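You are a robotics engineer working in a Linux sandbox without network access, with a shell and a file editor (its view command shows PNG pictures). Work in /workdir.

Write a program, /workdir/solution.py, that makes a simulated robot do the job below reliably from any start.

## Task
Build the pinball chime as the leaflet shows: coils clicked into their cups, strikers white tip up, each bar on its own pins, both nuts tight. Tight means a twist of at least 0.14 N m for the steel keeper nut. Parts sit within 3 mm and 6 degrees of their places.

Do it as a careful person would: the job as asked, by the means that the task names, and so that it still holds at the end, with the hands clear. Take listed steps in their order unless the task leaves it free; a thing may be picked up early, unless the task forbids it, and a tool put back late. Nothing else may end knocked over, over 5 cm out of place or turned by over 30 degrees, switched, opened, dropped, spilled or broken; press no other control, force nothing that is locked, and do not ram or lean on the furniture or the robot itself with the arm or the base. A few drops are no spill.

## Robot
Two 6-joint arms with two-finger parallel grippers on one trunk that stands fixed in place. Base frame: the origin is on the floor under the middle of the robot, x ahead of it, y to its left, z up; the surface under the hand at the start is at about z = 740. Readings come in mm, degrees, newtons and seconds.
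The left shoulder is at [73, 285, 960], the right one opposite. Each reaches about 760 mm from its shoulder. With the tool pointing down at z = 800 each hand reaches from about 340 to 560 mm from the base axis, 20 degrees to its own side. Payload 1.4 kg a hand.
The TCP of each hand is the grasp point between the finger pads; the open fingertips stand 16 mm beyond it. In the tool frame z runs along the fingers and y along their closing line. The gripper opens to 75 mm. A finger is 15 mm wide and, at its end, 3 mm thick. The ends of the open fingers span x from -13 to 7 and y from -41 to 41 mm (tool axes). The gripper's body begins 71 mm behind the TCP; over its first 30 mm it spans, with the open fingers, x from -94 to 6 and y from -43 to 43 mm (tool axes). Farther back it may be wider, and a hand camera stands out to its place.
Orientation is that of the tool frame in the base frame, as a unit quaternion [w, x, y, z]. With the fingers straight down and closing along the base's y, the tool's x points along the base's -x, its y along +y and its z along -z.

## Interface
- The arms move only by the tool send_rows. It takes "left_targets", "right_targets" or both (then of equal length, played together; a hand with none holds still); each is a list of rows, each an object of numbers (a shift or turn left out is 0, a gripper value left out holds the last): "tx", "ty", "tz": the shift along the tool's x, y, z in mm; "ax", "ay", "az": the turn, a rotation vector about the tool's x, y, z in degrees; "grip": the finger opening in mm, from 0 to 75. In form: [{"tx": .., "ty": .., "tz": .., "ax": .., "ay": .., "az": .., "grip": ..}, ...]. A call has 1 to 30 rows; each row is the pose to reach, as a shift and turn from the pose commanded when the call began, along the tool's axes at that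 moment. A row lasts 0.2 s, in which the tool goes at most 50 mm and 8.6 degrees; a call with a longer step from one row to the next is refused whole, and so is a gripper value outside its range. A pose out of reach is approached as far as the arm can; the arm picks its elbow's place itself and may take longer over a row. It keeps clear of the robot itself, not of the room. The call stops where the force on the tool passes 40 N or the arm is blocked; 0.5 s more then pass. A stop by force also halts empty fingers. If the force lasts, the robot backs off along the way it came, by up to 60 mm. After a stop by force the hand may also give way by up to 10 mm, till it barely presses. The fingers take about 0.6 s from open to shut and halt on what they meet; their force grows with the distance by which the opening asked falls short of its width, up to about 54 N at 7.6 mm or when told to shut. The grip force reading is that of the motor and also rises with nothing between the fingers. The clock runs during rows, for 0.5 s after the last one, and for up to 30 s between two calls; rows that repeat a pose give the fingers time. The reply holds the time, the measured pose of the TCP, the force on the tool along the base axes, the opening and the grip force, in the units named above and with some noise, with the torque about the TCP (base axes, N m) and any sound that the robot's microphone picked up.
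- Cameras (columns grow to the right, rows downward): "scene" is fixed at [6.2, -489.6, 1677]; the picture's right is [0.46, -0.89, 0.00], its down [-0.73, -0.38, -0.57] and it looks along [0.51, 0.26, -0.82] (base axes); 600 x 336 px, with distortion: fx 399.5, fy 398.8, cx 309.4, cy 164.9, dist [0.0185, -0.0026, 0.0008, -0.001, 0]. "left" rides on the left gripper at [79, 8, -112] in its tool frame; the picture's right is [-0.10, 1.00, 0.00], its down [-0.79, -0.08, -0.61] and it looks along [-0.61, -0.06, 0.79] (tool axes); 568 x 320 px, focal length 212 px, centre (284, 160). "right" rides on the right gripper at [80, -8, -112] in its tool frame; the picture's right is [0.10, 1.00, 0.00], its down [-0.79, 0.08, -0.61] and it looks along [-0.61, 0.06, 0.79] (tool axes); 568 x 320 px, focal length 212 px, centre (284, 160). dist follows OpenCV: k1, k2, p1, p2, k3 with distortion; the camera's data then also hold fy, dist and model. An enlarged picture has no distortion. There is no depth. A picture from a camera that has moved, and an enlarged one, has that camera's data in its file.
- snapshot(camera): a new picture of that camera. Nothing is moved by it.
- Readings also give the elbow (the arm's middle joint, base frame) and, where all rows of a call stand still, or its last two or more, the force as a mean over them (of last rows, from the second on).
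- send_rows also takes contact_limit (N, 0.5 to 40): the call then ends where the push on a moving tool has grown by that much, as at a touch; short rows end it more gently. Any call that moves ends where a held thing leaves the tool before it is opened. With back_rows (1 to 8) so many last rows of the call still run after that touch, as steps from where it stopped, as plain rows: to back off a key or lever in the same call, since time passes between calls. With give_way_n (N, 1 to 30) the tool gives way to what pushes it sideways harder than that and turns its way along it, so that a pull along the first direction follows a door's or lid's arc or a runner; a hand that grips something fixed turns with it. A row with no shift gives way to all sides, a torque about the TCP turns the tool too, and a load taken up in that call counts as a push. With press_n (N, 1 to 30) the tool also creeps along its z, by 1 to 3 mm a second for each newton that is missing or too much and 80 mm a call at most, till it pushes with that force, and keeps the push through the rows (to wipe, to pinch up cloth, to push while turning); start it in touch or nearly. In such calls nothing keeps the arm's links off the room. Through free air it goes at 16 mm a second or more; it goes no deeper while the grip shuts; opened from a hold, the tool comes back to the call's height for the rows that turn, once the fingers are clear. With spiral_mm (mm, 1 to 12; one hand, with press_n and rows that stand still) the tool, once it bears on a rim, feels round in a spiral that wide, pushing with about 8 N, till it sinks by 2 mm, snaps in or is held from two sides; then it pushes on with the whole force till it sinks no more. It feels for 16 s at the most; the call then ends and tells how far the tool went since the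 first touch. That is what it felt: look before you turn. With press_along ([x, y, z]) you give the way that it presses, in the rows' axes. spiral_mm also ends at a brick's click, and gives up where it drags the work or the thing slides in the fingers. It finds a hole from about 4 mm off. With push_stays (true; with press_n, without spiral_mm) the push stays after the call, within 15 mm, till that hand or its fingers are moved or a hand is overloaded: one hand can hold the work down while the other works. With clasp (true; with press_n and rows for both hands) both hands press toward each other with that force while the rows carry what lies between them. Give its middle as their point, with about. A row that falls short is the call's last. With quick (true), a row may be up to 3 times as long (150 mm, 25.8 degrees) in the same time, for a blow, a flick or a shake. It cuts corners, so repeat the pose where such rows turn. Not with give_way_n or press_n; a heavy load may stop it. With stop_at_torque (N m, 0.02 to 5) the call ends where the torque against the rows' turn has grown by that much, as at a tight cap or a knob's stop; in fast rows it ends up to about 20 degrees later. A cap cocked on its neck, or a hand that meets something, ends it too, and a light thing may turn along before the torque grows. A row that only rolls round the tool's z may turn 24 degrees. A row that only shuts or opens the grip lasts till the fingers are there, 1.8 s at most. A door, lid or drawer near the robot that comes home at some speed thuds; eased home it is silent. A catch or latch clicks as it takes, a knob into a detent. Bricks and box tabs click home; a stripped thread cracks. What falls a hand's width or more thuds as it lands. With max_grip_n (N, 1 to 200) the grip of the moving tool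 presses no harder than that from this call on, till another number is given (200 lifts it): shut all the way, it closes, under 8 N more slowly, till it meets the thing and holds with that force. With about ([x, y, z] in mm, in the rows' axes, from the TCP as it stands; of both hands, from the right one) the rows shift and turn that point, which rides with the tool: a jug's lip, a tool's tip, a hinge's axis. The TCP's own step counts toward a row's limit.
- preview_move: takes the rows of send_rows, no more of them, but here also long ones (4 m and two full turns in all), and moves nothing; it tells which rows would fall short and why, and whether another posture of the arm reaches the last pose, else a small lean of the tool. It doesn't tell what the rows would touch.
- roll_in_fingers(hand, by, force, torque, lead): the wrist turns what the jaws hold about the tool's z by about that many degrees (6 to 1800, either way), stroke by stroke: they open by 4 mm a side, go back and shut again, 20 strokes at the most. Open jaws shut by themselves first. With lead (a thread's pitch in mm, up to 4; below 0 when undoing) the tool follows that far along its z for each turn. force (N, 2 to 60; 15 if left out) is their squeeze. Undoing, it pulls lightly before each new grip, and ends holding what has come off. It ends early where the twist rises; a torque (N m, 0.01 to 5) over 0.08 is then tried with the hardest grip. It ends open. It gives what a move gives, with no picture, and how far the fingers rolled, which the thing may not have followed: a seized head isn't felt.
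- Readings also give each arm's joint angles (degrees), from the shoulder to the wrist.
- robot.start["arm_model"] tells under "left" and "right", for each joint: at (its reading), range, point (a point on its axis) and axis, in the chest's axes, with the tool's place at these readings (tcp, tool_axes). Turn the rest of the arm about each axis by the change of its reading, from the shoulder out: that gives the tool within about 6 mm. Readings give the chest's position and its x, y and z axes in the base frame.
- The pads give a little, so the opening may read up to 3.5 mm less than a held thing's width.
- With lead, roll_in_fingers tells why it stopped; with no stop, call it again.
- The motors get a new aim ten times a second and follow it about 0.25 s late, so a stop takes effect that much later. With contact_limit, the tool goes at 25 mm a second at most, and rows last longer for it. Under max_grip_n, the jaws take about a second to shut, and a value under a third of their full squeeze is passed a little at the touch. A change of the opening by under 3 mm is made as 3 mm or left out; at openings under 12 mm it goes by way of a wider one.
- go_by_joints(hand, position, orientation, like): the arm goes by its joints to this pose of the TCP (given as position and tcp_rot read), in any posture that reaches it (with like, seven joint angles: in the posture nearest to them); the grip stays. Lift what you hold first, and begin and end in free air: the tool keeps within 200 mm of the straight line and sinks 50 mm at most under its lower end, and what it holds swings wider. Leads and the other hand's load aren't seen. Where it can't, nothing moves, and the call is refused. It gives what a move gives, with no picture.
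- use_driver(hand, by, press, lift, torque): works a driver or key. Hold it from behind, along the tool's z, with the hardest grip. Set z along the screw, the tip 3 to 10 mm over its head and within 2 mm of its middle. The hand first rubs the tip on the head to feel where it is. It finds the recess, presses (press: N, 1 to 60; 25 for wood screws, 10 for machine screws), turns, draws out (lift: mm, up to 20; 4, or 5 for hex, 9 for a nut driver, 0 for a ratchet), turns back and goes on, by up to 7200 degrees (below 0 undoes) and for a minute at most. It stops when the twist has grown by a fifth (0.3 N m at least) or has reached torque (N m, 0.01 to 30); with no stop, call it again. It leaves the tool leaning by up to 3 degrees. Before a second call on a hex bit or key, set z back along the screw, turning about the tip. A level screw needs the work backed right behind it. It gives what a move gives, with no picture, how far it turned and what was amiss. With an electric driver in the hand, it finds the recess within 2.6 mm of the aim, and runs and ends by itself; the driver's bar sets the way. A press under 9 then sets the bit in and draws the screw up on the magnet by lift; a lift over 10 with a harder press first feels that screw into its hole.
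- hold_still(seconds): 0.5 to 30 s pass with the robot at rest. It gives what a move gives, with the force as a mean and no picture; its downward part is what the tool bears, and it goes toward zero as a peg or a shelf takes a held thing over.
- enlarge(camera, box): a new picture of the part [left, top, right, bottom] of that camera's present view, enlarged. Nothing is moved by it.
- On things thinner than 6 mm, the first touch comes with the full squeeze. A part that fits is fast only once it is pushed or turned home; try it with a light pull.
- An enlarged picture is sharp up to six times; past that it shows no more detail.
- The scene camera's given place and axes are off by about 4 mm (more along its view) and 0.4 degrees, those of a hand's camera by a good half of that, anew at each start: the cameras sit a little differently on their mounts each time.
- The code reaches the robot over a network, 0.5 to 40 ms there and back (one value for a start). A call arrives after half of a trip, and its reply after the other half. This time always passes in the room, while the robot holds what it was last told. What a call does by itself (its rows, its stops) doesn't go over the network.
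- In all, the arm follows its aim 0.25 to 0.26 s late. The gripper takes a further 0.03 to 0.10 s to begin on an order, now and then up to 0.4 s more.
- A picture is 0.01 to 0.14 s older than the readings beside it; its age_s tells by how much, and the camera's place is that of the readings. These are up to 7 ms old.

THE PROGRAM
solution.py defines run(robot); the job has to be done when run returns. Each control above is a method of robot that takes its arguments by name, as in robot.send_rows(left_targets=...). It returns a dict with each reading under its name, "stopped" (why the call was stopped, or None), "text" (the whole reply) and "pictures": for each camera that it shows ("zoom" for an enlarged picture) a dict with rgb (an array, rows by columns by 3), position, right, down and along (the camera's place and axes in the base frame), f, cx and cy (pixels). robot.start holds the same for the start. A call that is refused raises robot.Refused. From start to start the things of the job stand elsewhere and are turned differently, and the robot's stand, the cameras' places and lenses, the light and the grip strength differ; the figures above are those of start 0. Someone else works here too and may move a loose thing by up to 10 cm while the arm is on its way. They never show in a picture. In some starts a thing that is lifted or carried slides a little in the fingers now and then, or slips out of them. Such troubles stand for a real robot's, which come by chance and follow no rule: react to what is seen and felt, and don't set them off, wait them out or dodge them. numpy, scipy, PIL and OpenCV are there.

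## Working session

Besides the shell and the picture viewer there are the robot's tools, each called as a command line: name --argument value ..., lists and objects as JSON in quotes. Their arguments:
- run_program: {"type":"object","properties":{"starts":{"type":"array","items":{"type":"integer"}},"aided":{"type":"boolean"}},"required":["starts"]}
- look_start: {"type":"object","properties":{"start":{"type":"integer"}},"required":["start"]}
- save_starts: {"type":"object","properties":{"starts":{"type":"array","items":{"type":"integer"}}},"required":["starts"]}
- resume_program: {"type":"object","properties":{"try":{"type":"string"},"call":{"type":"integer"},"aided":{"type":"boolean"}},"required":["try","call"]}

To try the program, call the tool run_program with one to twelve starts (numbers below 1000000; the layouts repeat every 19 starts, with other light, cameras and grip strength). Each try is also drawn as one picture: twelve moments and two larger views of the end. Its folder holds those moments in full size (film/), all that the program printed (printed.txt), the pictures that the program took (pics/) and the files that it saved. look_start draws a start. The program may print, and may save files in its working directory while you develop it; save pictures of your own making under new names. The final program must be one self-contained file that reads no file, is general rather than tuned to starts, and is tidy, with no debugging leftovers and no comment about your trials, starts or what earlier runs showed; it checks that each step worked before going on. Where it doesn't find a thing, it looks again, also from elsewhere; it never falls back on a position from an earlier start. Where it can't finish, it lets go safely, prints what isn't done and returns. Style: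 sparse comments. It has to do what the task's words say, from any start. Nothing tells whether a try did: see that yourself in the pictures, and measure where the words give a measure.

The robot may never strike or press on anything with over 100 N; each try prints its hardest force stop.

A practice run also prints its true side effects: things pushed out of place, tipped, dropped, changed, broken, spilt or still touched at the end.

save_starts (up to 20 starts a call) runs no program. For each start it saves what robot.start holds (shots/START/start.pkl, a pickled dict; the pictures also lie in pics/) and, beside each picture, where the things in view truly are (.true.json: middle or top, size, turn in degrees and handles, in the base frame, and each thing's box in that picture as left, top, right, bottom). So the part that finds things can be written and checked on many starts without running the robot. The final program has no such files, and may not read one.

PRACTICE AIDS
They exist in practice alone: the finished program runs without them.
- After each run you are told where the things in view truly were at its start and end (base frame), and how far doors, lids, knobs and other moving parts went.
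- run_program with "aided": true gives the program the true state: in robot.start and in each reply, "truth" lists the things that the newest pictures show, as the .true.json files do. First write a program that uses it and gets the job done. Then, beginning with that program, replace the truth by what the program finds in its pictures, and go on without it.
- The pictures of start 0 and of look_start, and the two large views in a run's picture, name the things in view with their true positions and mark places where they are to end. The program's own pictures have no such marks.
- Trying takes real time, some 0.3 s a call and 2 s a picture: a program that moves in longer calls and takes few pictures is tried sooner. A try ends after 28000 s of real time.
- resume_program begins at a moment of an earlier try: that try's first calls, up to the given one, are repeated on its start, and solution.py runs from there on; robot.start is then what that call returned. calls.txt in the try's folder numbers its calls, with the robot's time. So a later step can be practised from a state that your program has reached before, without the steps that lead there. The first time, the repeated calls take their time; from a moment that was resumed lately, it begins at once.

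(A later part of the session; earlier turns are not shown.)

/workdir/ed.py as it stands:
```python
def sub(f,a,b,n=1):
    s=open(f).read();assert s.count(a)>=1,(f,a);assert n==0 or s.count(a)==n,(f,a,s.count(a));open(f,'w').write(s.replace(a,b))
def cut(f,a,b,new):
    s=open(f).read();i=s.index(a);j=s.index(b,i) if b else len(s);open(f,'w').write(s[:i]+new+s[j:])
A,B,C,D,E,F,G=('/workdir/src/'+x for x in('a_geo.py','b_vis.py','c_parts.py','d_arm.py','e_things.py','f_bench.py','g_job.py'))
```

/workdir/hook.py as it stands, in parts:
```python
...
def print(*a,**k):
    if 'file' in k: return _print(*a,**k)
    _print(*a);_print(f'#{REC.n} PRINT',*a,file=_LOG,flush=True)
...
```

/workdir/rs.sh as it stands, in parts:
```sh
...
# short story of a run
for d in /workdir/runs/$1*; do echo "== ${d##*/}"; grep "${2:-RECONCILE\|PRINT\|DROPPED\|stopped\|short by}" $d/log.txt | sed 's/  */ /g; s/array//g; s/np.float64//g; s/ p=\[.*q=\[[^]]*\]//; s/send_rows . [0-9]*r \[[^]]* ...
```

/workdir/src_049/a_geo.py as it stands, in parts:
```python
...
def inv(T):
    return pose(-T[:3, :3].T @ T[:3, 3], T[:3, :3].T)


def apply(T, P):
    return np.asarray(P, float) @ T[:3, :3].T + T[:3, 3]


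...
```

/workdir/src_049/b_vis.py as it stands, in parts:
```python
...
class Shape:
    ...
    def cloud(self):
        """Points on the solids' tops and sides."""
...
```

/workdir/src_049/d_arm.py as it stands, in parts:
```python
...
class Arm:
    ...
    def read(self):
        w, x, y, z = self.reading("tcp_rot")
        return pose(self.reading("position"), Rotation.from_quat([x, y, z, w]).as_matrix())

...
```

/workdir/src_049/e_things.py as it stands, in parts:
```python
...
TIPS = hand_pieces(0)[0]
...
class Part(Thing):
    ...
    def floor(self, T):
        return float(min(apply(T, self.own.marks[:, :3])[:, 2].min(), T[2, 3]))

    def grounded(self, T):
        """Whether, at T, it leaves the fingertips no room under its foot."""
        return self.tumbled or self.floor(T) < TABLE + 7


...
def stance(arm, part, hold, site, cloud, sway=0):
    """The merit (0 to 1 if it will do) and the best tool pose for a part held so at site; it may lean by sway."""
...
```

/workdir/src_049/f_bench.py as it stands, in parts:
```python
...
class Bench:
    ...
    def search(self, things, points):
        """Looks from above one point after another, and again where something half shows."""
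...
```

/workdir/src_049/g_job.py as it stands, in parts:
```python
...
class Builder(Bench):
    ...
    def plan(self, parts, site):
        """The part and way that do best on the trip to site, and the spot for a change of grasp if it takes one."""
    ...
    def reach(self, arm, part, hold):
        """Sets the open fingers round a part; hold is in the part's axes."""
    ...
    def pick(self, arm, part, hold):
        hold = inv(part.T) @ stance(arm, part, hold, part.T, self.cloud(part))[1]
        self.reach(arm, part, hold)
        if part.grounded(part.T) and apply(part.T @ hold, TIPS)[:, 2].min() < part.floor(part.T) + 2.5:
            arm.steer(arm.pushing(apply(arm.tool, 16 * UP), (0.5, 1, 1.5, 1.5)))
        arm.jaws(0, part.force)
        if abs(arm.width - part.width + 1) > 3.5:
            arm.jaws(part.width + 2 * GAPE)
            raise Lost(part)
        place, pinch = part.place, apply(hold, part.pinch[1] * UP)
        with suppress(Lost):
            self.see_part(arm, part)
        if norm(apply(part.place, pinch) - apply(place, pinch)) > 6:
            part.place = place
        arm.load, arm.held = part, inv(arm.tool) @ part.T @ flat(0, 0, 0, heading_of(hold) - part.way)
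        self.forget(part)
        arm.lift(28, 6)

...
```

run_program --starts '[221,222,223,224,225,226,227,228,229,230,231,232]' --aided true

```text
start 221: the program ran to its end; ended at 1466 s after 1125 calls; force stops 0; side effects: none; picture: runs/050_start221/film.png
truly, at the start (base frame, mm): chime frame middle [466.0, 74.0, 784.0], turned -78.0 degrees; chime striker middle [513.0, -151.0, 773.0], turned -104.0 degrees; long chime bar middle [507.0, 303.0, 756.0], turned -59.0 degrees; chime striker middle [498.0, -211.0, 773.0], turned -104.0 degrees; medium chime bar middle [438.0, 416.0, 756.0], turned -59.0 degrees; chime striker middle [483.0, -271.0, 773.0], turned -104.0 degrees; short chime bar middle [472.0, 360.0, 756.0], turned -59.0 degrees; red keeper strip middle [292.0, 232.0, 756.0], turned -83.0 degrees; chime coil middle [579.0, -166.0, 781.0], turned -104.0 degrees; chime coil middle [564.0, -228.0, 781.0], turned -104.0 degrees; chime coil middle [548.0, -290.0, 781.0], turned -104.0 degrees; steel keeper nut middle [443.0, -161.0, 768.0], turned -104.0 degrees; steel keeper nut middle [426.0, -229.0, 768.0], turned -104.0 degrees; keeper rest middle [292.0, 232.0, 747.0], turned 7.0 degrees; chime bar rest middle [472.0, 360.0, 747.0], turned -59.0 degrees; chime parts block middle [498.0, -211.0, 750.0], turned -104.0 degrees
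truly, at the end (base frame, mm): chime frame middle [466.0, 73.0, 784.0], turned -78.0 degrees; chime striker middle [448.0, 126.0, 774.0], turned -75.0 degrees; long chime bar middle [448.0, 127.0, 808.0], turned -78.0 degrees; medium chime bar middle [464.0, 73.0, 808.0], turned -78.0 degrees; short chime bar middle [481.0, 20.0, 808.0], turned -78.0 degrees; red keeper strip middle [505.0, 82.0, 815.0], turned -78.0 degrees; chime coil middle [448.0, 127.0, 766.0], turned -90.0 degrees; chime coil middle [464.0, 73.0, 766.0], turned -89.0 degrees; chime coil middle [481.0, 19.0, 766.0], turned -96.0 degrees; steel keeper nut middle [485.0, 179.0, 824.0], turned -104.0 degrees; steel keeper nut middle [525.0, -16.0, 824.0], turned -136.0 degrees; keeper rest middle [292.0, 232.0, 747.0], turned 7.0 degrees; chime bar rest middle [472.0, 360.0, 747.0], turned -59.0 degrees; chime parts block middle [498.0, -211.0, 750.0], turned -104.0 degrees
left nut: tightened with 0.24 N m
right nut: tightened with 0.21 N m
DONE

start 222: the program ran to its end; ended at 1526 s after 1219 calls; force stops 0; side effects: none; picture: runs/050_start222/film.png
truly, at the start (base frame, mm): chime frame middle [481.0, 88.0, 784.0], turned -85.0 degrees; chime striker middle [524.0, -99.0, 773.0], turned -78.0 degrees; long chime bar middle [481.0, 347.0, 756.0], turned -96.0 degrees; chime striker middle [536.0, -160.0, 773.0], turned -78.0 degrees; medium chime bar middle [495.0, 478.0, 756.0], turned -96.0 degrees; chime striker middle [549.0, -220.0, 773.0], turned -78.0 degrees; short chime bar middle [488.0, 412.0, 756.0], turned -96.0 degrees; red keeper strip middle [332.0, 238.0, 756.0], turned -78.0 degrees; chime coil middle [590.0, -83.0, 781.0], turned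 -78.0 degrees; chime coil middle [603.0, -146.0, 781.0], turned -78.0 degrees; chime coil middle [616.0, -209.0, 781.0], turned -78.0 degrees; steel keeper nut middle [466.0, -138.0, 768.0], turned -78.0 degrees; steel keeper nut middle [480.0, -207.0, 768.0], turned -78.0 degrees; keeper rest middle [332.0, 238.0, 747.0], turned 12.0 degrees; chime bar rest middle [488.0, 412.0, 747.0], turned -96.0 degrees
truly, at the end (base frame, mm): chime frame middle [480.0, 88.0, 784.0], turned -85.0 degrees; chime striker middle [469.0, 142.0, 774.0], turned -54.0 degrees; long chime bar middle [469.0, 142.0, 808.0], turned -85.0 degrees; medium chime bar middle [479.0, 88.0, 808.0], turned -85.0 degrees; short chime bar middle [489.0, 32.0, 808.0], turned -85.0 degrees; red keeper strip middle [519.0, 91.0, 815.0], turned -85.0 degrees; chime coil middle [469.0, 143.0, 766.0], turned -25.0 degrees; chime coil middle [479.0, 88.0, 766.0], turned -8.0 degrees; chime coil middle [489.0, 32.0, 766.0], turned -80.0 degrees; steel keeper nut middle [512.0, 191.0, 824.0], turned -107.0 degrees; steel keeper nut middle [529.0, -9.0, 824.0], turned -111.0 degrees; keeper rest middle [332.0, 238.0, 747.0], turned 12.0 degrees; chime bar rest middle [488.0, 412.0, 747.0], turned -96.0 degrees; chime parts block middle [536.0, -159.0, 750.0], turned -78.0 degrees
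Trying again: the coil was lost from sight.
left nut: tightened with 0.26 N m
right nut: tightened with 0.22 N m
DONE

start 223: the program ran to its end; ended at 1547 s after 1263 calls; force stops 0; side effects: none; picture: runs/050_start223/film.png
truly, at the start (base frame, mm): chime frame middle [502.0, 109.0, 784.0], turned -78.0 degrees; chime striker middle [567.0, -89.0, 773.0], turned -90.0 degrees; long chime bar middle [501.0, 322.0, 756.0], turned -66.0 degrees; chime striker middle [568.0, -151.0, 773.0], turned -90.0 degrees; medium chime bar middle [447.0, 442.0, 756.0], turned -66.0 degrees; chime striker middle [568.0, -213.0, 773.0], turned -90.0 degrees; short chime bar middle [474.0, 382.0, 756.0], turned -66.0 degrees; red keeper strip middle [332.0, 238.0, 756.0], turned -78.0 degrees; chime coil middle [635.0, -86.0, 781.0], turned -90.0 degrees; chime coil middle [636.0, -150.0, 781.0], turned -90.0 degrees; chime coil middle [636.0, -214.0, 781.0], turned -90.0 degrees; steel keeper nut middle [503.0, -116.0, 768.0], turned -90.0 degrees; steel keeper nut middle [503.0, -186.0, 768.0], turned -90.0 degrees; keeper rest middle [332.0, 238.0, 747.0], turned 12.0 degrees; chime bar rest middle [474.0, 382.0, 747.0], turned -66.0 degrees
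truly, at the end (base frame, mm): chime frame middle [502.0, 109.0, 784.0], turned -78.0 degrees; chime striker middle [483.0, 162.0, 774.0], turned -62.0 degrees; long chime bar middle [484.0, 162.0, 808.0], turned -78.0 degrees; medium chime bar middle [500.0, 108.0, 808.0], turned -78.0 degrees; chime striker middle [517.0, 55.0, 774.0], turned -62.0 degrees; short chime bar middle [517.0, 55.0, 808.0], turned -78.0 degrees; red keeper strip middle [540.0, 118.0, 815.0], turned -78.0 degrees; chime coil middle [483.0, 163.0, 766.0], turned -1.0 degrees; chime coil middle [500.0, 109.0, 766.0], turned 2.0 degrees; chime coil middle [517.0, 55.0, 766.0], turned -82.0 degrees; steel keeper nut middle [521.0, 215.0, 824.0], turned -103.0 degrees; steel keeper nut middle [561.0, 19.0, 824.0], turned -104.0 degrees; keeper rest middle [332.0, 238.0, 747.0], turned 12.0 degrees; chime bar rest middle [474.0, 382.0, 747.0], turned -66.0 degrees; chime parts block middle [568.0, -150.0, 750.0], turned -90.0 degrees
Trying again: the coil was lost from sight.
Trying again: the coil was lost from sight.
left nut: tightened with 0.30 N m
right nut: tightened with 0.21 N m
DONE

start 224: the program ran to its end; ended at 1337 s after 1078 calls; force stops 0; side effects: none; picture: runs/050_start224/film.png
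truly, at the start (base frame, mm): chime frame middle [483.0, 88.0, 784.0], turned -83.0 degrees; chime striker middle [524.0, -99.0, 773.0], turned -78.0 degrees; long chime bar middle [457.0, 332.0, 756.0], turned -91.0 degrees; chime striker middle [536.0, -160.0, 773.0], turned -78.0 degrees; medium chime bar middle [460.0, 464.0, 756.0], turned -91.0 degrees; chime striker middle [549.0, -220.0, 773.0], turned -78.0 degrees; short chime bar middle [458.0, 398.0, 756.0], turned -91.0 degrees; red keeper strip middle [332.0, 238.0, 756.0], turned -78.0 degrees; chime coil middle [590.0, -83.0, 781.0], turned -78.0 degrees; chime coil middle [603.0, -146.0, 781.0], turned -78.0 degrees; chime coil middle [616.0, -209.0, 781.0], turned -78.0 degrees; steel keeper nut middle [466.0, -138.0, 768.0], turned -78.0 degrees; steel keeper nut middle [480.0, -207.0, 768.0], turned -78.0 degrees; keeper rest middle [332.0, 238.0, 747.0], turned 12.0 degrees; chime bar rest middle [458.0, 398.0, 747.0], turned -91.0 degrees; chime parts block middle [536.0, -160.0, 750.0], turned -78.0 degrees
truly, at the end (base frame, mm): chime frame middle [482.0, 88.0, 784.0], turned -82.0 degrees; chime striker middle [468.0, 143.0, 774.0], turned -55.0 degrees; long chime bar middle [468.0, 142.0, 808.0], turned -82.0 degrees; medium chime bar middle [480.0, 88.0, 808.0], turned -82.0 degrees; short chime bar middle [493.0, 34.0, 808.0], turned -82.0 degrees; red keeper strip middle [521.0, 93.0, 815.0], turned -82.0 degrees; chime coil middle [468.0, 143.0, 766.0], turned -33.0 degrees; chime coil middle [480.0, 88.0, 766.0], turned -71.0 degrees; chime coil middle [493.0, 33.0, 766.0], turned -70.0 degrees; steel keeper nut middle [508.0, 192.0, 824.0], turned -87.0 degrees; steel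 keeper nut middle [535.0, -6.0, 824.0], turned -111.0 degrees; keeper rest middle [332.0, 238.0, 747.0], turned 12.0 degrees; chime bar rest middle [458.0, 398.0, 747.0], turned -91.0 degrees; chime parts block middle [536.0, -160.0, 750.0], turned -78.0 degrees
left nut: tightened with 0.21 N m
right nut: tightened with 0.23 N m
DONE

start 225: the program ran to its end; ended at 1337 s after 1057 calls; force stops 0; side effects: none; picture: runs/050_start225/film.png
truly, at the start (base frame, mm): chime frame middle [466.0, 66.0, 784.0], turned -82.0 degrees; chime striker middle [567.0, -137.0, 773.0], turned -95.0 degrees; long chime bar middle [414.0, 320.0, 756.0], turned -64.0 degrees; chime striker middle [561.0, -198.0, 773.0], turned -95.0 degrees; medium chime bar middle [356.0, 439.0, 756.0], turned -64.0 degrees; chime striker middle [556.0, -260.0, 773.0], turned -95.0 degrees; short chime bar middle [385.0, 379.0, 756.0], turned -64.0 degrees; red keeper strip middle [297.0, 202.0, 756.0], turned -78.0 degrees; chime coil middle [634.0, -141.0, 781.0], turned -95.0 degrees; chime coil middle [629.0, -204.0, 781.0], turned -95.0 degrees; chime coil middle [623.0, -268.0, 781.0], turned -95.0 degrees; steel keeper nut middle [499.0, -158.0, 768.0], turned -95.0 degrees; steel keeper nut middle [493.0, -228.0, 768.0], turned -95.0 degrees; keeper rest middle [297.0, 202.0, 747.0], turned 12.0 degrees; chime parts block middle [561.0, -198.0, 750.0], turned -95.0 degrees; chime bar rest middle [385.0, 379.0, 747.0], turned -64.0 degrees
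truly, at the end (base frame, mm): chime frame middle [466.0, 67.0, 784.0], turned -82.0 degrees; chime striker middle [451.0, 121.0, 774.0], turned -65.0 degrees; long chime bar middle [451.0, 120.0, 808.0], turned -82.0 degrees; medium chime bar middle [464.0, 67.0, 808.0], turned -81.0 degrees; short chime bar middle [479.0, 12.0, 808.0], turned -81.0 degrees; red keeper strip middle [505.0, 72.0, 815.0], turned -82.0 degrees; chime coil middle [451.0, 121.0, 766.0], turned 17.0 degrees; chime coil middle [478.0, 12.0, 766.0], turned -88.0 degrees; chime coil middle [464.0, 66.0, 766.0], turned -77.0 degrees; steel keeper nut middle [491.0, 171.0, 824.0], turned -103.0 degrees; steel keeper nut middle [520.0, -26.0, 824.0], turned -112.0 degrees; keeper rest middle [297.0, 202.0, 747.0], turned 12.0 degrees; chime bar rest middle [385.0, 379.0, 747.0], turned -64.0 degrees; chime parts block middle [561.0, -198.0, 750.0], turned -95.0 degrees
left nut: tightened with 0.27 N m
right nut: tightened with 0.25 N m
DONE

start 226: the program ran to its end; ended at 1578 s after 1295 calls; force stops 0; side effects: none; picture: runs/050_start226/film.png
truly, at the start (base frame, mm): chime frame middle [495.0, 98.0, 784.0], turned -79.0 degrees; chime striker middle [524.0, -99.0, 773.0], turned -78.0 degrees; long chime bar middle [479.0, 363.0, 756.0], turned -77.0 degrees; chime striker middle [536.0, -160.0, 773.0], turned -78.0 degrees; medium chime bar middle [450.0, 491.0, 756.0], turned -77.0 degrees; chime striker middle [549.0, -220.0, 773.0], turned -78.0 degrees; short chime bar middle [464.0, 427.0, 756.0], turned -77.0 degrees; red keeper strip middle [326.0, 254.0, 756.0], turned -82.0 degrees; chime coil middle [590.0, -83.0, 781.0], turned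 -78.0 degrees; chime coil middle [603.0, -146.0, 781.0], turned -78.0 degrees; chime coil middle [616.0, -209.0, 781.0], turned -78.0 degrees; steel keeper nut middle [466.0, -138.0, 768.0], turned -78.0 degrees; steel keeper nut middle [480.0, -207.0, 768.0], turned -78.0 degrees; keeper rest middle [326.0, 254.0, 747.0], turned 8.0 degrees; chime bar rest middle [464.0, 427.0, 747.0], turned -77.0 degrees; chime leaflet middle [794.0, 169.0, 873.0], turned -78.0 degrees
truly, at the end (base frame, mm): chime frame middle [495.0, 97.0, 784.0], turned -79.0 degrees; chime striker middle [478.0, 151.0, 774.0], turned -58.0 degrees; long chime bar middle [478.0, 151.0, 808.0], turned -79.0 degrees; chime striker middle [493.0, 97.0, 774.0], turned -53.0 degrees; medium chime bar middle [494.0, 97.0, 808.0], turned -79.0 degrees; short chime bar middle [510.0, 43.0, 808.0], turned -79.0 degrees; red keeper strip middle [533.0, 104.0, 815.0], turned -79.0 degrees; chime coil middle [478.0, 151.0, 766.0], turned -13.0 degrees; chime coil middle [493.0, 97.0, 766.0], turned 9.0 degrees; chime coil middle [509.0, 43.0, 766.0], turned -70.0 degrees; steel keeper nut middle [516.0, 203.0, 824.0], turned -91.0 degrees; steel keeper nut middle [553.0, 6.0, 824.0], turned -109.0 degrees; keeper rest middle [326.0, 254.0, 747.0], turned 7.0 degrees; chime bar rest middle [465.0, 427.0, 747.0], turned -77.0 degrees; chime parts block middle [536.0, -159.0, 750.0], turned -78.0 degrees
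Trying again: the coil was lost from sight.
left nut: tightened with 0.22 N m
right nut: tightened with 0.22 N m
DONE

start 227: the program ran to its end; ended at 1423 s after 1177 calls; force stops 0; side effects: none; picture: runs/050_start227/film.png
truly, at the start (base frame, mm): chime frame middle [466.0, 74.0, 784.0], turned -78.0 degrees; chime striker middle [488.0, -134.0, 773.0], turned -78.0 degrees; long chime bar middle [522.0, 299.0, 756.0], turned -56.0 degrees; chime striker middle [501.0, -195.0, 773.0], turned -78.0 degrees; medium chime bar middle [450.0, 409.0, 756.0], turned -56.0 degrees; chime striker middle [513.0, -256.0, 773.0], turned -78.0 degrees; short chime bar middle [486.0, 354.0, 756.0], turned -56.0 degrees; red keeper strip middle [297.0, 214.0, 756.0], turned -84.0 degrees; chime coil middle [555.0, -118.0, 781.0], turned -78.0 degrees; chime coil middle [568.0, -181.0, 781.0], turned -78.0 degrees; chime coil middle [580.0, -244.0, 781.0], turned -78.0 degrees; steel keeper nut middle [430.0, -174.0, 768.0], turned -78.0 degrees; steel keeper nut middle [444.0, -242.0, 768.0], turned -78.0 degrees; keeper rest middle [297.0, 214.0, 747.0], turned 6.0 degrees; chime bar rest middle [486.0, 354.0, 747.0], turned -56.0 degrees; chime parts block middle [501.0, -195.0, 750.0], turned -78.0 degrees
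truly, at the end (base frame, mm): chime frame middle [466.0, 74.0, 784.0], turned -78.0 degrees; chime striker middle [448.0, 128.0, 774.0], turned -52.0 degrees; long chime bar middle [448.0, 127.0, 808.0], turned -78.0 degrees; medium chime bar middle [465.0, 73.0, 808.0], turned -78.0 degrees; short chime bar middle [481.0, 19.0, 808.0], turned -78.0 degrees; red keeper strip middle [504.0, 82.0, 815.0], turned -78.0 degrees; chime coil middle [448.0, 127.0, 766.0], turned -62.0 degrees; chime coil middle [464.0, 74.0, 766.0], turned -79.0 degrees; chime coil middle [481.0, 20.0, 766.0], turned -77.0 degrees; steel keeper nut middle [485.0, 180.0, 824.0], turned -82.0 degrees; steel keeper nut middle [525.0, -16.0, 824.0], turned -87.0 degrees; keeper rest middle [297.0, 214.0, 747.0], turned 6.0 degrees; chime bar rest middle [486.0, 354.0, 747.0], turned -56.0 degrees; chime parts block middle [501.0, -195.0, 750.0], turned -78.0 degrees
left nut: tightened with 0.25 N m
right nut: tightened with 0.24 N m
DONE

start 228: the program ran to its end; ended at 1738 s after 1343 calls; force stops 0; side effects: none; picture: runs/050_start228/film.png
truly, at the start (base frame, mm): chime frame middle [532.0, -278.0, 784.0], turned -123.0 degrees; chime striker middle [443.0, -456.0, 773.0], turned -118.0 degrees; long chime bar middle [678.0, -70.0, 756.0], turned -124.0 degrees; chime striker middle [414.0, -511.0, 773.0], turned -118.0 degrees; medium chime bar middle [752.0, 39.0, 756.0], turned -124.0 degrees; chime striker middle [385.0, -565.0, 773.0], turned -118.0 degrees; short chime bar middle [715.0, -15.0, 756.0], turned -124.0 degrees; red keeper strip middle [503.0, -62.0, 756.0], turned -124.0 degrees; chime coil middle [504.0, -486.0, 781.0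], turned -118.0 degrees; chime coil middle [474.0, -543.0, 781.0], turned -118.0 degrees; chime coil middle [444.0, -599.0, 781.0], turned -118.0 degrees; steel keeper nut middle [373.0, -449.0, 768.0], turned -118.0 degrees; steel keeper nut middle [340.0, -511.0, 768.0], turned -118.0 degrees; keeper rest middle [503.0, -62.0, 747.0], turned -34.0 degrees; chime parts block middle [414.0, -511.0, 750.0], turned -118.0 degrees
truly, at the end (base frame, mm): chime frame middle [531.0, -277.0, 784.0], turned -123.0 degrees; long chime bar middle [557.0, -227.0, 808.0], turned -123.0 degrees; chime striker middle [531.0, -276.0, 774.0], turned -84.0 degrees; medium chime bar middle [530.0, -277.0, 808.0], turned 56.0 degrees; chime striker middle [504.0, -326.0, 774.0], turned -92.0 degrees; short chime bar middle [505.0, -326.0, 808.0], turned -123.0 degrees; red keeper strip middle [565.0, -299.0, 815.0], turned -124.0 degrees; chime coil middle [556.0, -227.0, 766.0], turned -118.0 degrees; chime coil middle [530.0, -277.0, 766.0], turned -130.0 degrees; chime coil middle [504.0, -326.0, 766.0], turned -105.0 degrees; steel keeper nut middle [510.0, -383.0, 824.0], turned -123.0 degrees; chime parts block middle [414.0, -511.0, 750.0], turned -118.0 degrees; keeper rest middle [503.0, -62.0, 747.0], turned -34.0 degrees
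Trying again: the coil was lost from sight.
Trying again: the medium bar was lost from sight.
Trying again: the medium bar was lost from sight.
Trying again: the short bar was lost from sight.
Trying again: the short bar was lost from sight.
left nut: tightened with 0.22 N m
right nut: tightened with 0.22 N m
DONE

start 229: the program ran to its end; ended at 1376 s after 1136 calls; force stops 0; side effects: none; picture: runs/050_start229/film.png
truly, at the start (base frame, mm): chime frame middle [466.0, 74.0, 784.0], turned -78.0 degrees; chime striker middle [549.0, -115.0, 773.0], turned -76.0 degrees; long chime bar middle [436.0, 284.0, 756.0], turned -97.0 degrees; chime striker middle [564.0, -175.0, 773.0], turned -76.0 degrees; medium chime bar middle [453.0, 415.0, 756.0], turned -97.0 degrees; chime striker middle [579.0, -235.0, 773.0], turned -76.0 degrees; short chime bar middle [444.0, 349.0, 756.0], turned -97.0 degrees; red keeper strip middle [297.0, 202.0, 756.0], turned -78.0 degrees; chime coil middle [614.0, -96.0, 781.0], turned -76.0 degrees; chime coil middle [630.0, -158.0, 781.0], turned -76.0 degrees; chime coil middle [645.0, -221.0, 781.0], turned -76.0 degrees; steel keeper nut middle [492.0, -157.0, 768.0], turned -76.0 degrees; steel keeper nut middle [509.0, -225.0, 768.0], turned -76.0 degrees; keeper rest middle [297.0, 202.0, 747.0], turned 12.0 degrees; chime bar rest middle [444.0, 349.0, 747.0], turned -97.0 degrees
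truly, at the end (base frame, mm): chime frame middle [466.0, 74.0, 784.0], turned -78.0 degrees; chime striker middle [448.0, 128.0, 774.0], turned -49.0 degrees; long chime bar middle [448.0, 128.0, 808.0], turned -78.0 degrees; chime striker middle [465.0, 74.0, 774.0], turned -47.0 degrees; medium chime bar middle [464.0, 74.0, 808.0], turned -78.0 degrees; short chime bar middle [481.0, 20.0, 808.0], turned -78.0 degrees; red keeper strip middle [504.0, 83.0, 815.0], turned -78.0 degrees; chime coil middle [465.0, 74.0, 766.0], turned -83.0 degrees; chime coil middle [482.0, 20.0, 766.0], turned -73.0 degrees; chime coil middle [448.0, 127.0, 766.0], turned -55.0 degrees; steel keeper nut middle [485.0, 180.0, 824.0], turned -102.0 degrees; steel keeper nut middle [526.0, -16.0, 824.0], turned -82.0 degrees; keeper rest middle [297.0, 202.0, 747.0], turned 12.0 degrees; chime bar rest middle [444.0, 349.0, 747.0], turned -97.0 degrees; chime parts block middle [564.0, -175.0, 750.0], turned -76.0 degrees
left nut: tightened with 0.28 N m
right nut: tightened with 0.23 N m
DONE

start 230: the program ran to its end; ended at 1601 s after 1270 calls; force stops 0; side effects: none; picture: runs/050_start230/film.png
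truly, at the start (base frame, mm): chime frame middle [502.0, 109.0, 784.0], turned -78.0 degrees; chime striker middle [542.0, -95.0, 773.0], turned -77.0 degrees; long chime bar middle [476.0, 335.0, 756.0], turned -48.0 degrees; chime striker middle [556.0, -155.0, 773.0], turned -77.0 degrees; medium chime bar middle [388.0, 433.0, 756.0], turned -48.0 degrees; chime striker middle [569.0, -216.0, 773.0], turned -77.0 degrees; short chime bar middle [432.0, 384.0, 756.0], turned -48.0 degrees; red keeper strip middle [332.0, 238.0, 756.0], turned -78.0 degrees; chime coil middle [608.0, -78.0, 781.0], turned -77.0 degrees; chime coil middle [622.0, -141.0, 781.0], turned -77.0 degrees; chime coil middle [636.0, -203.0, 781.0], turned -77.0 degrees; steel keeper nut middle [485.0, -136.0, 768.0], turned -77.0 degrees; steel keeper nut middle [500.0, -204.0, 768.0], turned -77.0 degrees; keeper rest middle [332.0, 238.0, 747.0], turned 12.0 degrees; chime bar rest middle [432.0, 384.0, 747.0], turned -48.0 degrees
truly, at the end (base frame, mm): chime frame middle [501.0, 109.0, 784.0], turned -78.0 degrees; chime striker middle [483.0, 162.0, 774.0], turned -57.0 degrees; long chime bar middle [483.0, 162.0, 808.0], turned -78.0 degrees; chime striker middle [516.0, 55.0, 774.0], turned -60.0 degrees; medium chime bar middle [500.0, 109.0, 808.0], turned -78.0 degrees; short chime bar middle [516.0, 55.0, 808.0], turned -78.0 degrees; red keeper strip middle [540.0, 116.0, 815.0], turned -79.0 degrees; chime coil middle [483.0, 163.0, 766.0], turned -16.0 degrees; chime coil middle [500.0, 109.0, 766.0], turned 14.0 degrees; chime coil middle [516.0, 55.0, 766.0], turned -66.0 degrees; steel keeper nut middle [520.0, 215.0, 824.0], turned -91.0 degrees; steel keeper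 nut middle [560.0, 19.0, 824.0], turned -103.0 degrees; keeper rest middle [332.0, 238.0, 747.0], turned 12.0 degrees; chime bar rest middle [432.0, 384.0, 747.0], turned -48.0 degrees; chime parts block middle [556.0, -155.0, 750.0], turned -77.0 degrees
left nut: tightened with 0.24 N m
right nut: tightened with 0.23 N m
DONE

start 231: the program ran to its end; ended at 1557 s after 1240 calls; force stops 0; side effects: none; picture: runs/050_start231/film.png
truly, at the start (base frame, mm): chime frame middle [502.0, 109.0, 784.0], turned -78.0 degrees; chime striker middle [530.0, -99.0, 773.0], turned -80.0 degrees; long chime bar middle [565.0, 354.0, 756.0], turned -69.0 degrees; chime striker middle [541.0, -160.0, 773.0], turned -80.0 degrees; medium chime bar middle [517.0, 476.0, 756.0], turned -69.0 degrees; chime striker middle [552.0, -221.0, 773.0], turned -80.0 degrees; short chime bar middle [541.0, 415.0, 756.0], turned -69.0 degrees; red keeper strip middle [343.0, 300.0, 756.0], turned -84.0 degrees; chime coil middle [596.0, -85.0, 781.0], turned -80.0 degrees; chime coil middle [608.0, -148.0, 781.0], turned -80.0 degrees; chime coil middle [620.0, -211.0, 781.0], turned -80.0 degrees; steel keeper nut middle [471.0, -138.0, 768.0], turned -80.0 degrees; steel keeper nut middle [484.0, -206.0, 768.0], turned -80.0 degrees; keeper rest middle [343.0, 300.0, 747.0], turned 6.0 degrees; chime bar rest middle [541.0, 415.0, 747.0], turned -69.0 degrees
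truly, at the end (base frame, mm): chime frame middle [501.0, 109.0, 784.0], turned -78.0 degrees; chime striker middle [483.0, 162.0, 774.0], turned -58.0 degrees; long chime bar middle [482.0, 163.0, 808.0], turned -78.0 degrees; medium chime bar middle [500.0, 109.0, 808.0], turned -78.0 degrees; chime striker middle [516.0, 55.0, 774.0], turned -72.0 degrees; short chime bar middle [516.0, 55.0, 808.0], turned -78.0 degrees; red keeper strip middle [539.0, 118.0, 815.0], turned -78.0 degrees; chime coil middle [483.0, 163.0, 766.0], turned -14.0 degrees; chime coil middle [500.0, 109.0, 766.0], turned 10.0 degrees; chime coil middle [516.0, 55.0, 766.0], turned -73.0 degrees; steel keeper nut middle [520.0, 215.0, 824.0], turned -92.0 degrees; steel keeper nut middle [561.0, 19.0, 824.0], turned -97.0 degrees; keeper rest middle [343.0, 300.0, 747.0], turned 6.0 degrees; chime bar rest middle [541.0, 415.0, 747.0], turned -69.0 degrees; chime parts block middle [541.0, -160.0, 750.0], turned -80.0 degrees
left nut: tightened with 0.28 N m
right nut: tightened with 0.23 N m
DONE

start 232: the program ran to its end; ended at 1513 s after 1223 calls; force stops 0; side effects: none; picture: runs/050_start232/film.png
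truly, at the start (base frame, mm): chime frame middle [502.0, 109.0, 784.0], turned -78.0 degrees; chime striker middle [590.0, -110.0, 773.0], turned -97.0 degrees; long chime bar middle [573.0, 357.0, 756.0], turned -54.0 degrees; chime striker middle [583.0, -171.0, 773.0], turned -97.0 degrees; medium chime bar middle [495.0, 464.0, 756.0], turned -54.0 degrees; chime striker middle [575.0, -233.0, 773.0], turned -97.0 degrees; short chime bar middle [534.0, 410.0, 756.0], turned -54.0 degrees; red keeper strip middle [340.0, 301.0, 756.0], turned -73.0 degrees; chime coil middle [658.0, -116.0, 781.0], turned -97.0 degrees; chime coil middle [650.0, -179.0, 781.0], turned -97.0 degrees; chime coil middle [643.0, -243.0, 781.0], turned -97.0 degrees; steel keeper nut middle [522.0, -129.0, 768.0], turned -97.0 degrees; steel keeper nut middle [514.0, -198.0, 768.0], turned -97.0 degrees; keeper rest middle [340.0, 301.0, 747.0], turned 17.0 degrees; chime bar rest middle [534.0, 410.0, 747.0], turned -54.0 degrees
truly, at the end (base frame, mm): chime frame middle [501.0, 109.0, 784.0], turned -78.0 degrees; long chime bar middle [483.0, 163.0, 808.0], turned -78.0 degrees; chime striker middle [516.0, 55.0, 774.0], turned -72.0 degrees; medium chime bar middle [500.0, 109.0, 808.0], turned -78.0 degrees; chime striker middle [483.0, 163.0, 774.0], turned -66.0 degrees; short chime bar middle [517.0, 55.0, 808.0], turned -78.0 degrees; red keeper strip middle [540.0, 117.0, 815.0], turned -78.0 degrees; chime coil middle [483.0, 163.0, 766.0], turned -44.0 degrees; chime coil middle [500.0, 109.0, 766.0], turned -10.0 degrees; chime coil middle [516.0, 55.0, 766.0], turned -85.0 degrees; steel keeper nut middle [520.0, 215.0, 824.0], turned -104.0 degrees; steel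 keeper nut middle [561.0, 20.0, 824.0], turned -128.0 degrees; keeper rest middle [340.0, 301.0, 747.0], turned 17.0 degrees; chime bar rest middle [534.0, 410.0, 747.0], turned -54.0 degrees; chime parts block middle [583.0, -171.0, 750.0], turned -97.0 degrees
left nut: tightened with 0.31 N m
right nut: tightened with 0.22 N m
DONE
```

```bash
cd /workdir; grep "MISSED\|PRINT\|PLAN.*bar\|left the tool\|discover.*bar\|TRUTH.*\(bar\|nut\)\|RESULT nut" runs/050_start228/log.txt | sed 's/  */ /g; s/array//g; s/np.float64//g; s/ p=\[.*q=\[[^]]*\]//; s/send_rows . [0-9]*r \[[^]]*\]//' | cut -c1-150 | head -60
```

```text
 #1 TRUTH steel keeper nut [ 340. -511. 768.] -118.0 0
 #73 discover ['keeper strip', 'long bar', 'medium bar', 'short bar'] ['0.75/0.70', '0.67/0.65', '0.74/0.54', '0.74/0.54', '0.61/0.53', '0.58/0.52', '
 #82 discover ['keeper strip', 'medium bar'] ['0.85/0.85', '0.80/0.80', '0.74/0.72', '0.66/0.64', '0.66/0.63', '0.61/0.45', '0.56/0.41', '0.42/0.37'] 
 #205 t=225.2  stopped in row 6 (right hand): the held thing left the tool; the commanded pose is now the measured one 
#205 PRINT Trying again: the coil was lost from sight.
#413 PLAN long bar [673.24 -54.39 755.04] left merit 0.39 tilt 44 [ -0. -78.56 7.75] VIA (([ 610., -140., 740.]), 0, -121) 2.1 s
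 #439 TRUTH long chime bar [ 605. -149. 840.] -122.0 2
 #443 TRUTH long chime bar [ 609. -152. 766.] -122.0 0
 #452 TRUTH long chime bar [ 613. -152. 742.] -122.0 0
#453 PLAN long bar [ 612.52 -141.6 740. ] right merit 0.51 tilt 36 [-0. -4.7 8.47] None 0.4 s
 #520 TRUTH long chime bar [ 557. -227. 808.] -123.0 0
#524 PLAN medium bar [745.9 53.92 754.06] left merit 0.23 tilt 48 [ -0. -68.95 7.35] VIA (([ 380., -280., 740.]), 0, -179) 1.5 s
 #548 TRUTH medium chime bar [746. 42. 859.] -123.0 1
 #550 TRUTH medium chime bar [ 374. -285. 836.] -179.0 2
 #556 TRUTH medium chime bar [ 377. -287. 760.] -179.0 1
 #564 TRUTH medium chime bar [ 376. -290. 742.] -180.0 0
#565 PLAN medium bar [ 380.11 -281.83 740. ] right merit 0.71 tilt 4 [-0. -0.56 9.98] None 1.1 s
 #584 t=679.4  stopped in row 3 (right hand): the held thing left the tool; the commanded pose is now the measured one 
#584 PRINT Trying again: the medium bar was lost from sight.
 #595 discover ['medium bar'] ['0.71/0.69', '0.66/0.65', '0.77/0.46', '0.71/0.44', '0.40/0.33', '0.70/0.33', '0.69/0.31', '0.31/0.29'] []
#595 PLAN medium bar [ 372.99 -283.42 741.52] right merit 0.71 tilt 4 [-0. -0.56 9.98] None 0.4 s
#609 PRINT Trying again: the medium bar was lost from sight.
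 #619 discover ['medium bar'] ['0.71/0.70', '0.65/0.64', '0.75/0.49', '0.39/0.32', '0.67/0.32', '0.40/0.30', '0.31/0.30', '0.31/0.29'] []
#619 PLAN medium bar [ 377.31 -284.11 741.03] right merit 0.72 tilt 4 [-0. -0.56 9.98] None 0.5 s
 #639 TRUTH medium chime bar [ 531. -276. 840.] 56.0 1
 #666 TRUTH medium chime bar [ 530. -277. 808.] 56.0 0
#670 PLAN short bar [708.93 0.93 754.66] left merit 0.47 tilt 48 [ -0. -60.95 7.35] VIA (([ 380., -280., 740.]), 0, -179) 3.2 s
 #690 t=799.0  stopped in row 7 (left hand): the held thing left the tool; the commanded pose is now the measured one 
#690 PRINT Trying again: the short bar was lost from sight.
 #691 TRUTH short chime bar [706. -11. 756.] -125.0 0
 #701 discover ['short bar'] ['0.77/0.74', '0.67/0.65', '0.35/0.30', '0.33/0.29', '0.31/0.25', '0.27/0.25', '0.28/0.23', '0.22/0.19'] []
#701 PLAN short bar [700.31 3.4 755.04] left merit 0.47 tilt 48 [ -0. -60.95 7.35] VIA (([ 380., -280., 740.]), 0, -179) 1.8 s
 #722 TRUTH short chime bar [ 375. -286. 840.] -179.0 6
 #737 TRUTH short chime bar [ 379. -291. 742.] -179.0 0
#738 PLAN short bar [ 381.73 -282.49 740. ] right merit 0.75 tilt 0 [ 0. 0. 10.] None 0.4 s
 #759 t=896.8  stopped in row 6 (right hand): the held thing left the tool; the commanded pose is now the measured one 
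#759 PRINT Trying again: the short bar was lost from sight.
 #760 TRUTH short chime bar [ 393. -291. 742.] -178.0 0
 #769 discover ['short bar'] ['0.72/0.71', '0.65/0.65', '0.67/0.49', '0.62/0.48', '0.64/0.46', '0.59/0.41', '0.48/0.41', '0.45/0.40'] []
#769 PLAN short bar [ 390.6 -284.33 741.21] right merit 0.75 tilt 0 [ 0. 0. 10.] None 0.4 s
 #789 TRUTH short chime bar [ 505. -330. 842.] -123.0 1
 #830 TRUTH short chime bar [ 505. -326. 808.] -124.0 0
 #937 TRUTH steel keeper nut [ 620. -220. 850.] -94.0 1
 #960 TRUTH steel keeper nut [ 620. -216. 829.] -94.0 0
 #964 RESULT nut [-0.71 -0.01 0.44 0.01 0.03 -0. ]
#1159 PRINT left nut: tightened with 0.22 N m
 #1178 TRUTH steel keeper nut [ 510. -385. 848.] -91.0 1
 #1207 TRUTH steel keeper nut [ 510. -383. 829.] -90.0 0
 #1211 RESULT nut [-0.53 0.06 0.73 -0.03 0.09 0. ]
#1342 PRINT right nut: tightened with 0.22 N m
#1343 PRINT DONE
```

View /workdir/runs/050_start228/film.png

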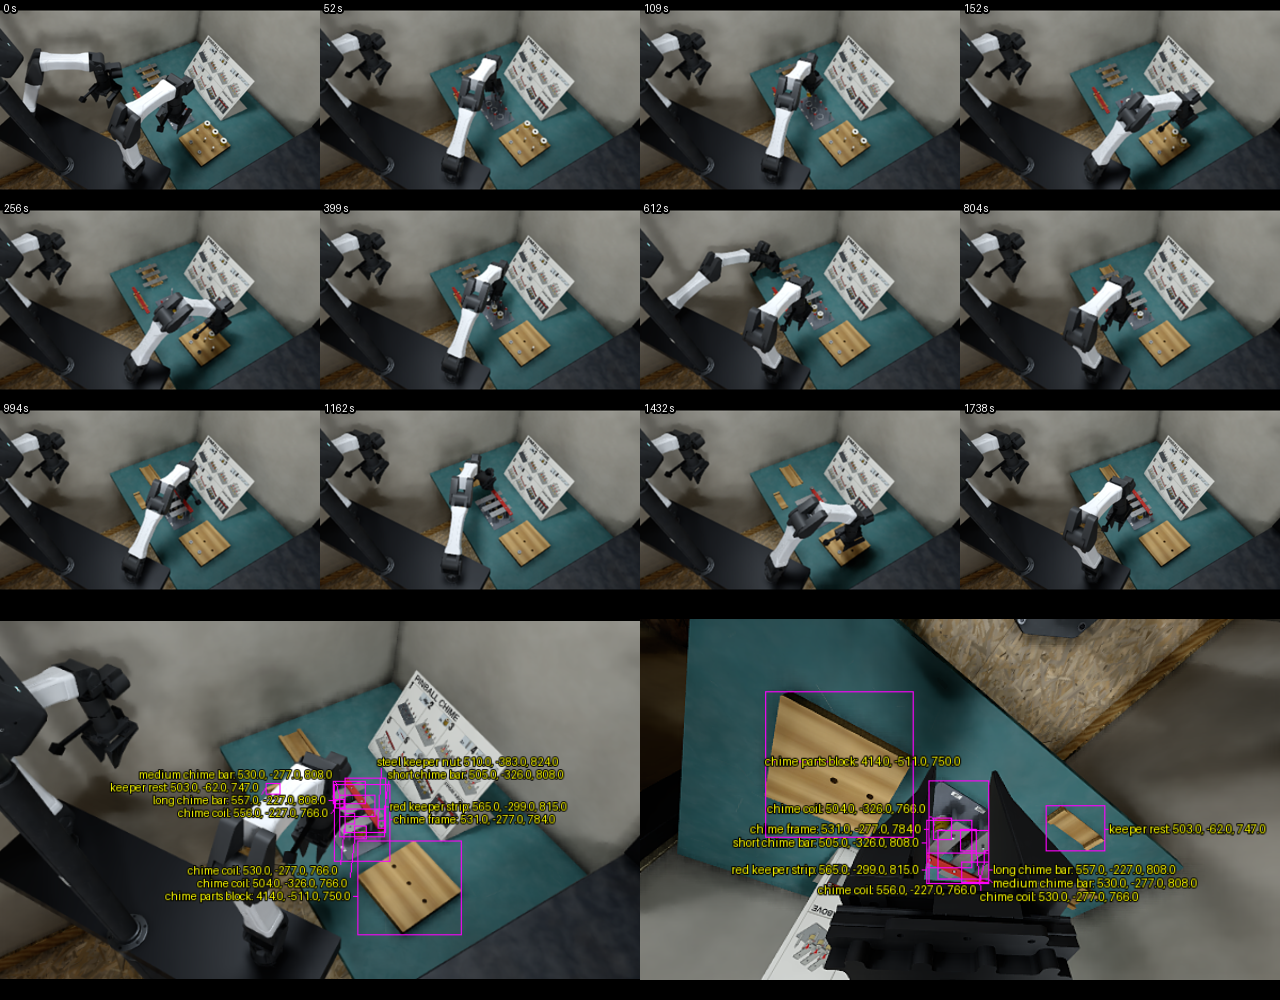

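```bash
cd /workdir; sed -n '/^#565 PLAN/,/#639 TRUTH/p' runs/050_start228/log.txt | grep -v "wait\|discover" | sed 's/  */ /g; s/array//g; s/ q=\[[^]]*\]//; s/; the commanded.*//' | cut -c1-200; echo; grep "sees nut" runs/050_start228/log.txt | awk -F'#' '$2+0>1150 && $2+0<1162' | cut -c1-150; sed -n '/^#738 PLAN/,/#760 TRUTH/p' runs/050_start228/log.txt | grep -v "wait\|discover" | sed 's/  */ /g; s/array//g; s/ q=\[[^]]*\]//; s/; the commanded.*//' | cut -c1-200
```

```text
#565 PLAN medium bar [ 380.11 -281.83 740. ] right merit 0.71 tilt 4 [-0. -0.56 9.98] None 1.1 s
 #571 r sees medium bar 0.74 n=122 d=[ 2.4 4.24 2.65 0.35 -0.06 0.51] at [ 377.24 -286.19 742.27 -0.13 -0.57 -178.51]
 #575 r sees medium bar 0.77 n=137 d=[ 0.27 -0.97 -1.25 0.64 -0.05 0.06] at [ 377.21 -285.08 740.97 -0.14 -1.41 -178.39]
 #579 r sees medium bar 0.78 n=137 d=[-0.13 -0.19 0.1 0.15 -0.05 -0.05] at [ 377.55 -284.72 740.97 -0.16 -1.46 -178.38]
 #583 r sees medium bar 0.77 n=113 d=[ 1.4 0.34 0.05 -0.01 -0.03 -0. ] at [ 376.63 -284.87 741.04 -0.1 -1.29 -178.34]
 #584 t=679.4 send_rows r 6r [ -2.3 0.5 -27.9 -0. 0. -0. ] p=[373.8, -289.8, 766.5] F=[2.3, 0.2, -1.3] M=[-0.01, -0.02, -0.05] w=0.0 gf=0.0 stopped in row 3 (right hand): the held thing left the tool
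#584 PRINT Trying again: the medium bar was lost from sight.
 #595 r sees medium bar 0.71 n=156 d=None at [ 372.99 -283.42 741.52 -0. -0.36 1.4 ]
#595 PLAN medium bar [ 372.99 -283.42 741.52] right merit 0.71 tilt 4 [-0. -0.56 9.98] None 0.4 s
 #599 r sees medium bar 0.75 n=123 d=[ 0.6 -2.69 1.06 -0.43 0.03 0.17] at [ 373.18 -286.28 742.28 -0.48 -0.27 1.56]
 #603 r sees medium bar 0.77 n=137 d=[-0.53 1.02 -1.57 -0.46 0.08 0.03] at [ 372.82 -285.05 740.72 -0.87 -0.22 1.62]
 #607 r sees medium bar 0.79 n=137 d=[-0.01 0.18 -0.13 -0.03 0.06 0.01] at [ 372.99 -284.62 740.59 -0.81 -0.19 1.66]
#609 PRINT Trying again: the medium bar was lost from sight.
 #619 r sees medium bar 0.71 n=156 d=None at [ 377.31 -284.11 741.03 -0.03 -0.33 -1.2 ]
#619 PLAN medium bar [ 377.31 -284.11 741.03] right merit 0.72 tilt 4 [-0. -0.56 9.98] None 0.5 s
 #623 r sees medium bar 0.75 n=123 d=[ 0.88 -2.42 1.1 -0.38 0.03 0.31] at [ 377.98 -286.71 741.95 -0.46 -0.28 -0.89]
 #627 r sees medium bar 0.77 n=137 d=[-0.61 1.16 -1.5 -0.44 0.07 0.02] at [ 377.62 -285.3 740.52 -0.82 -0.24 -0.86]
 #631 r sees medium bar 0.77 n=137 d=[-0.25 -0.26 -0.24 0.02 0.03 -0.15] at [ 377.63 -285.25 740.37 -0.71 -0.26 -0.98]
 #636 r sees medium bar 0.77 n=111 d=[-1.66 0.4 0.05 0.03 0.05 0.11] at [ 376.43 -284.59 740.53 -0.61 -0.26 -0.86]
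 #639 TRUTH medium chime bar [ 531. -276. 840.] 56.0 1

  #1159 r sees nut 0.80 n=83 d=[ 1.85  0.01 -1.93 -0.06 -0.07 -0.  ] at [ 618.05 -205.75  817.71    0.33    0.18 -122.08]
#738 PLAN short bar [ 381.73 -282.49 740. ] right merit 0.75 tilt 0 [ 0. 0. 10.] None 0.4 s
 #744 r sees short bar 0.77 n=125 d=[ 3.75 4.28 0.04 0.4 -0.08 1.67] at [ 378.35 -286.76 740.13 -0.06 -0.59 -177.04]
 #748 r sees short bar 0.79 n=125 d=[ 0.39 0.13 0.4 0.21 -0.09 0.01] at [ 377.99 -286.79 740.51 -0.19 -0.88 -177.01]
 #752 r sees short bar 0.79 n=125 d=[ 0.26 -0.17 -0. 0.08 -0.02 0.02] at [ 377.76 -286.51 740.49 -0.22 -0.93 -176.98]
 #757 r sees short bar 0.79 n=100 d=[ 2.47 -0.03 -0.21 -0.02 -0.04 0.09] at [ 375.87 -286.32 740.49 -0.15 -0.81 -176.84]
 #759 t=896.8 send_rows r 9r [ -1.3 1.7 -79.2 -0. -0. 0. ] p=[373.9, -291.1, 839.2] F=[-0.2, 0.1, 0.5] M=[0.0, -0.01, 0.0] w=0.0 gf=18.8 stopped in row 6 (right hand): the held thing left the tool
#759 PRINT Trying again: the short bar was lost from sight.
 #760 TRUTH short chime bar [ 393. -291. 742.] -178.0 0
```

```bash
cd /workdir; python3 - <<'E'
from ed import *
sub(G,'''        hold = inv(part.T) @ stance(arm, part, hold, part.T, self.cloud(part))[1]
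        self.reach(arm, part, hold)
        if part.grounded(part.T) and apply(part.T @ hold, TIPS)[:, 2].min() < part.floor(part.T) + 2.5:
''','''        goal = stance(arm, part, hold, part.T, self.cloud(part))[1]
        hold = inv(part.T) @ goal
        touch_down = part.grounded(part.T) and apply(goal, TIPS)[:, 2].min() < part.floor(part.T) + 2.5
        self.reach(arm, part, hold)
        if touch_down:
''')
E
python3 - <<'E'
import glob,re
for f in sorted(glob.glob('/workdir/runs/0[45][035]_*/log.txt')):
    L=open(f).read().split('\n');plan=None;pi=0
    for i,l in enumerate(L):
        if ' PLAN ' in l: plan=l;pi=i
        if 'PRINT Trying' in l:
            prev=[x for x in L[max(0,i-3):i] if 'left the tool' in x or 'MISSED' in x]
            m=re.search(r'PLAN (.*?) \[(.*?)\] (\w+) merit (\S+) tilt (\S+)',plan)
            why='other' if not prev else 'missed' if 'MISSED' in prev[-1] else 'slip '+re.search(r'(\d+r) \[\s*(\S+)\s+(\S+)\s+(\S+)',prev[-1]).group(0)[:26]+re.search(r' row \d+',prev[-1]).group(0)
            print(f.split('/')[3][4:],m.group(1)[:12],'z',m.group(2).split()[-1][:5],m.group(3)[0],'tilt',m.group(5),'+',int(l.split()[0][1:])-int(plan.split()[0][1:]),re.sub(' +',' ',why))
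E
```

```text
start162 striker z 745.3 r tilt 4 + 59 other
start168 coil z 740. l tilt 20 + 12 missed
start169 nut z 761.2 r tilt 32 + 13 missed
start171 striker z 745.2 r tilt 8 + 27 slip 9r [ -9.7 0.7 -73.5 row 8
start174 short bar z 754.7 l tilt 16 + 18 slip 9r [-24.4 2.2 -71.7 row 5
start175 coil z 761.1 r tilt 36 + 9 missed
start175 coil z 761.3 r tilt 36 + 7 missed
start178 long bar z 754.7 l tilt 0 + 24 slip 9r [ 0.1 -0. -71.1 row 7
start178 long bar z 754.0 l tilt 0 + 30 missed
start178 nut z 760.5 l tilt 36 + 191 other
start179 nut z 761.1 r tilt 32 + 20 slip 19r [-107.4 184.4 74.9 row 8
start179 nut z 766.5 r tilt 60 + 28 slip 16r [59.5 -2.2 57.8 row 10
start171 long bar z 740. r tilt 28 + 30 slip 10r [-40.4 -1.3 -85.6 row 6
start194 coil z 761.0 r tilt 32 + 13 missed
start195 coil z 740. l tilt 8 + 20 slip 9r [-13. 0.3 -79. row 7
start195 long bar z 755.1 l tilt 0 + 20 slip 6r [ -0.8 0. -28. row 6
start198 coil z 740. l tilt 20 + 19 slip 10r [-29.6 -1.5 -78.6 row 10
start222 coil z 740. l tilt 20 + 13 missed
start223 coil z 760.6 r tilt 40 + 20 slip 9r [-45. -0.8 -55.8 row 6
start223 coil z 740. l tilt 20 + 24 slip 15r [19.8 -3.3 67. row 6
start226 coil z 740. l tilt 20 + 20 slip 10r [-23.5 -0.8 -78.6 row 5
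start228 coil z 761.6 r tilt 24 + 19 slip 20r [108.9 256.4 -32.6 row 6
start228 medium bar z 740. r tilt 4 + 19 slip 6r [ -2.3 0.5 -27.9 row 3
start228 medium bar z 741.5 r tilt 4 + 14 other
start228 short bar z 754.6 l tilt 48 + 20 slip 10r [-61.7 -3.8 -55.2 row 7
start228 short bar z 740. r tilt 0 + 21 slip 9r [ -1.3 1.7 -79.2 row 6
```

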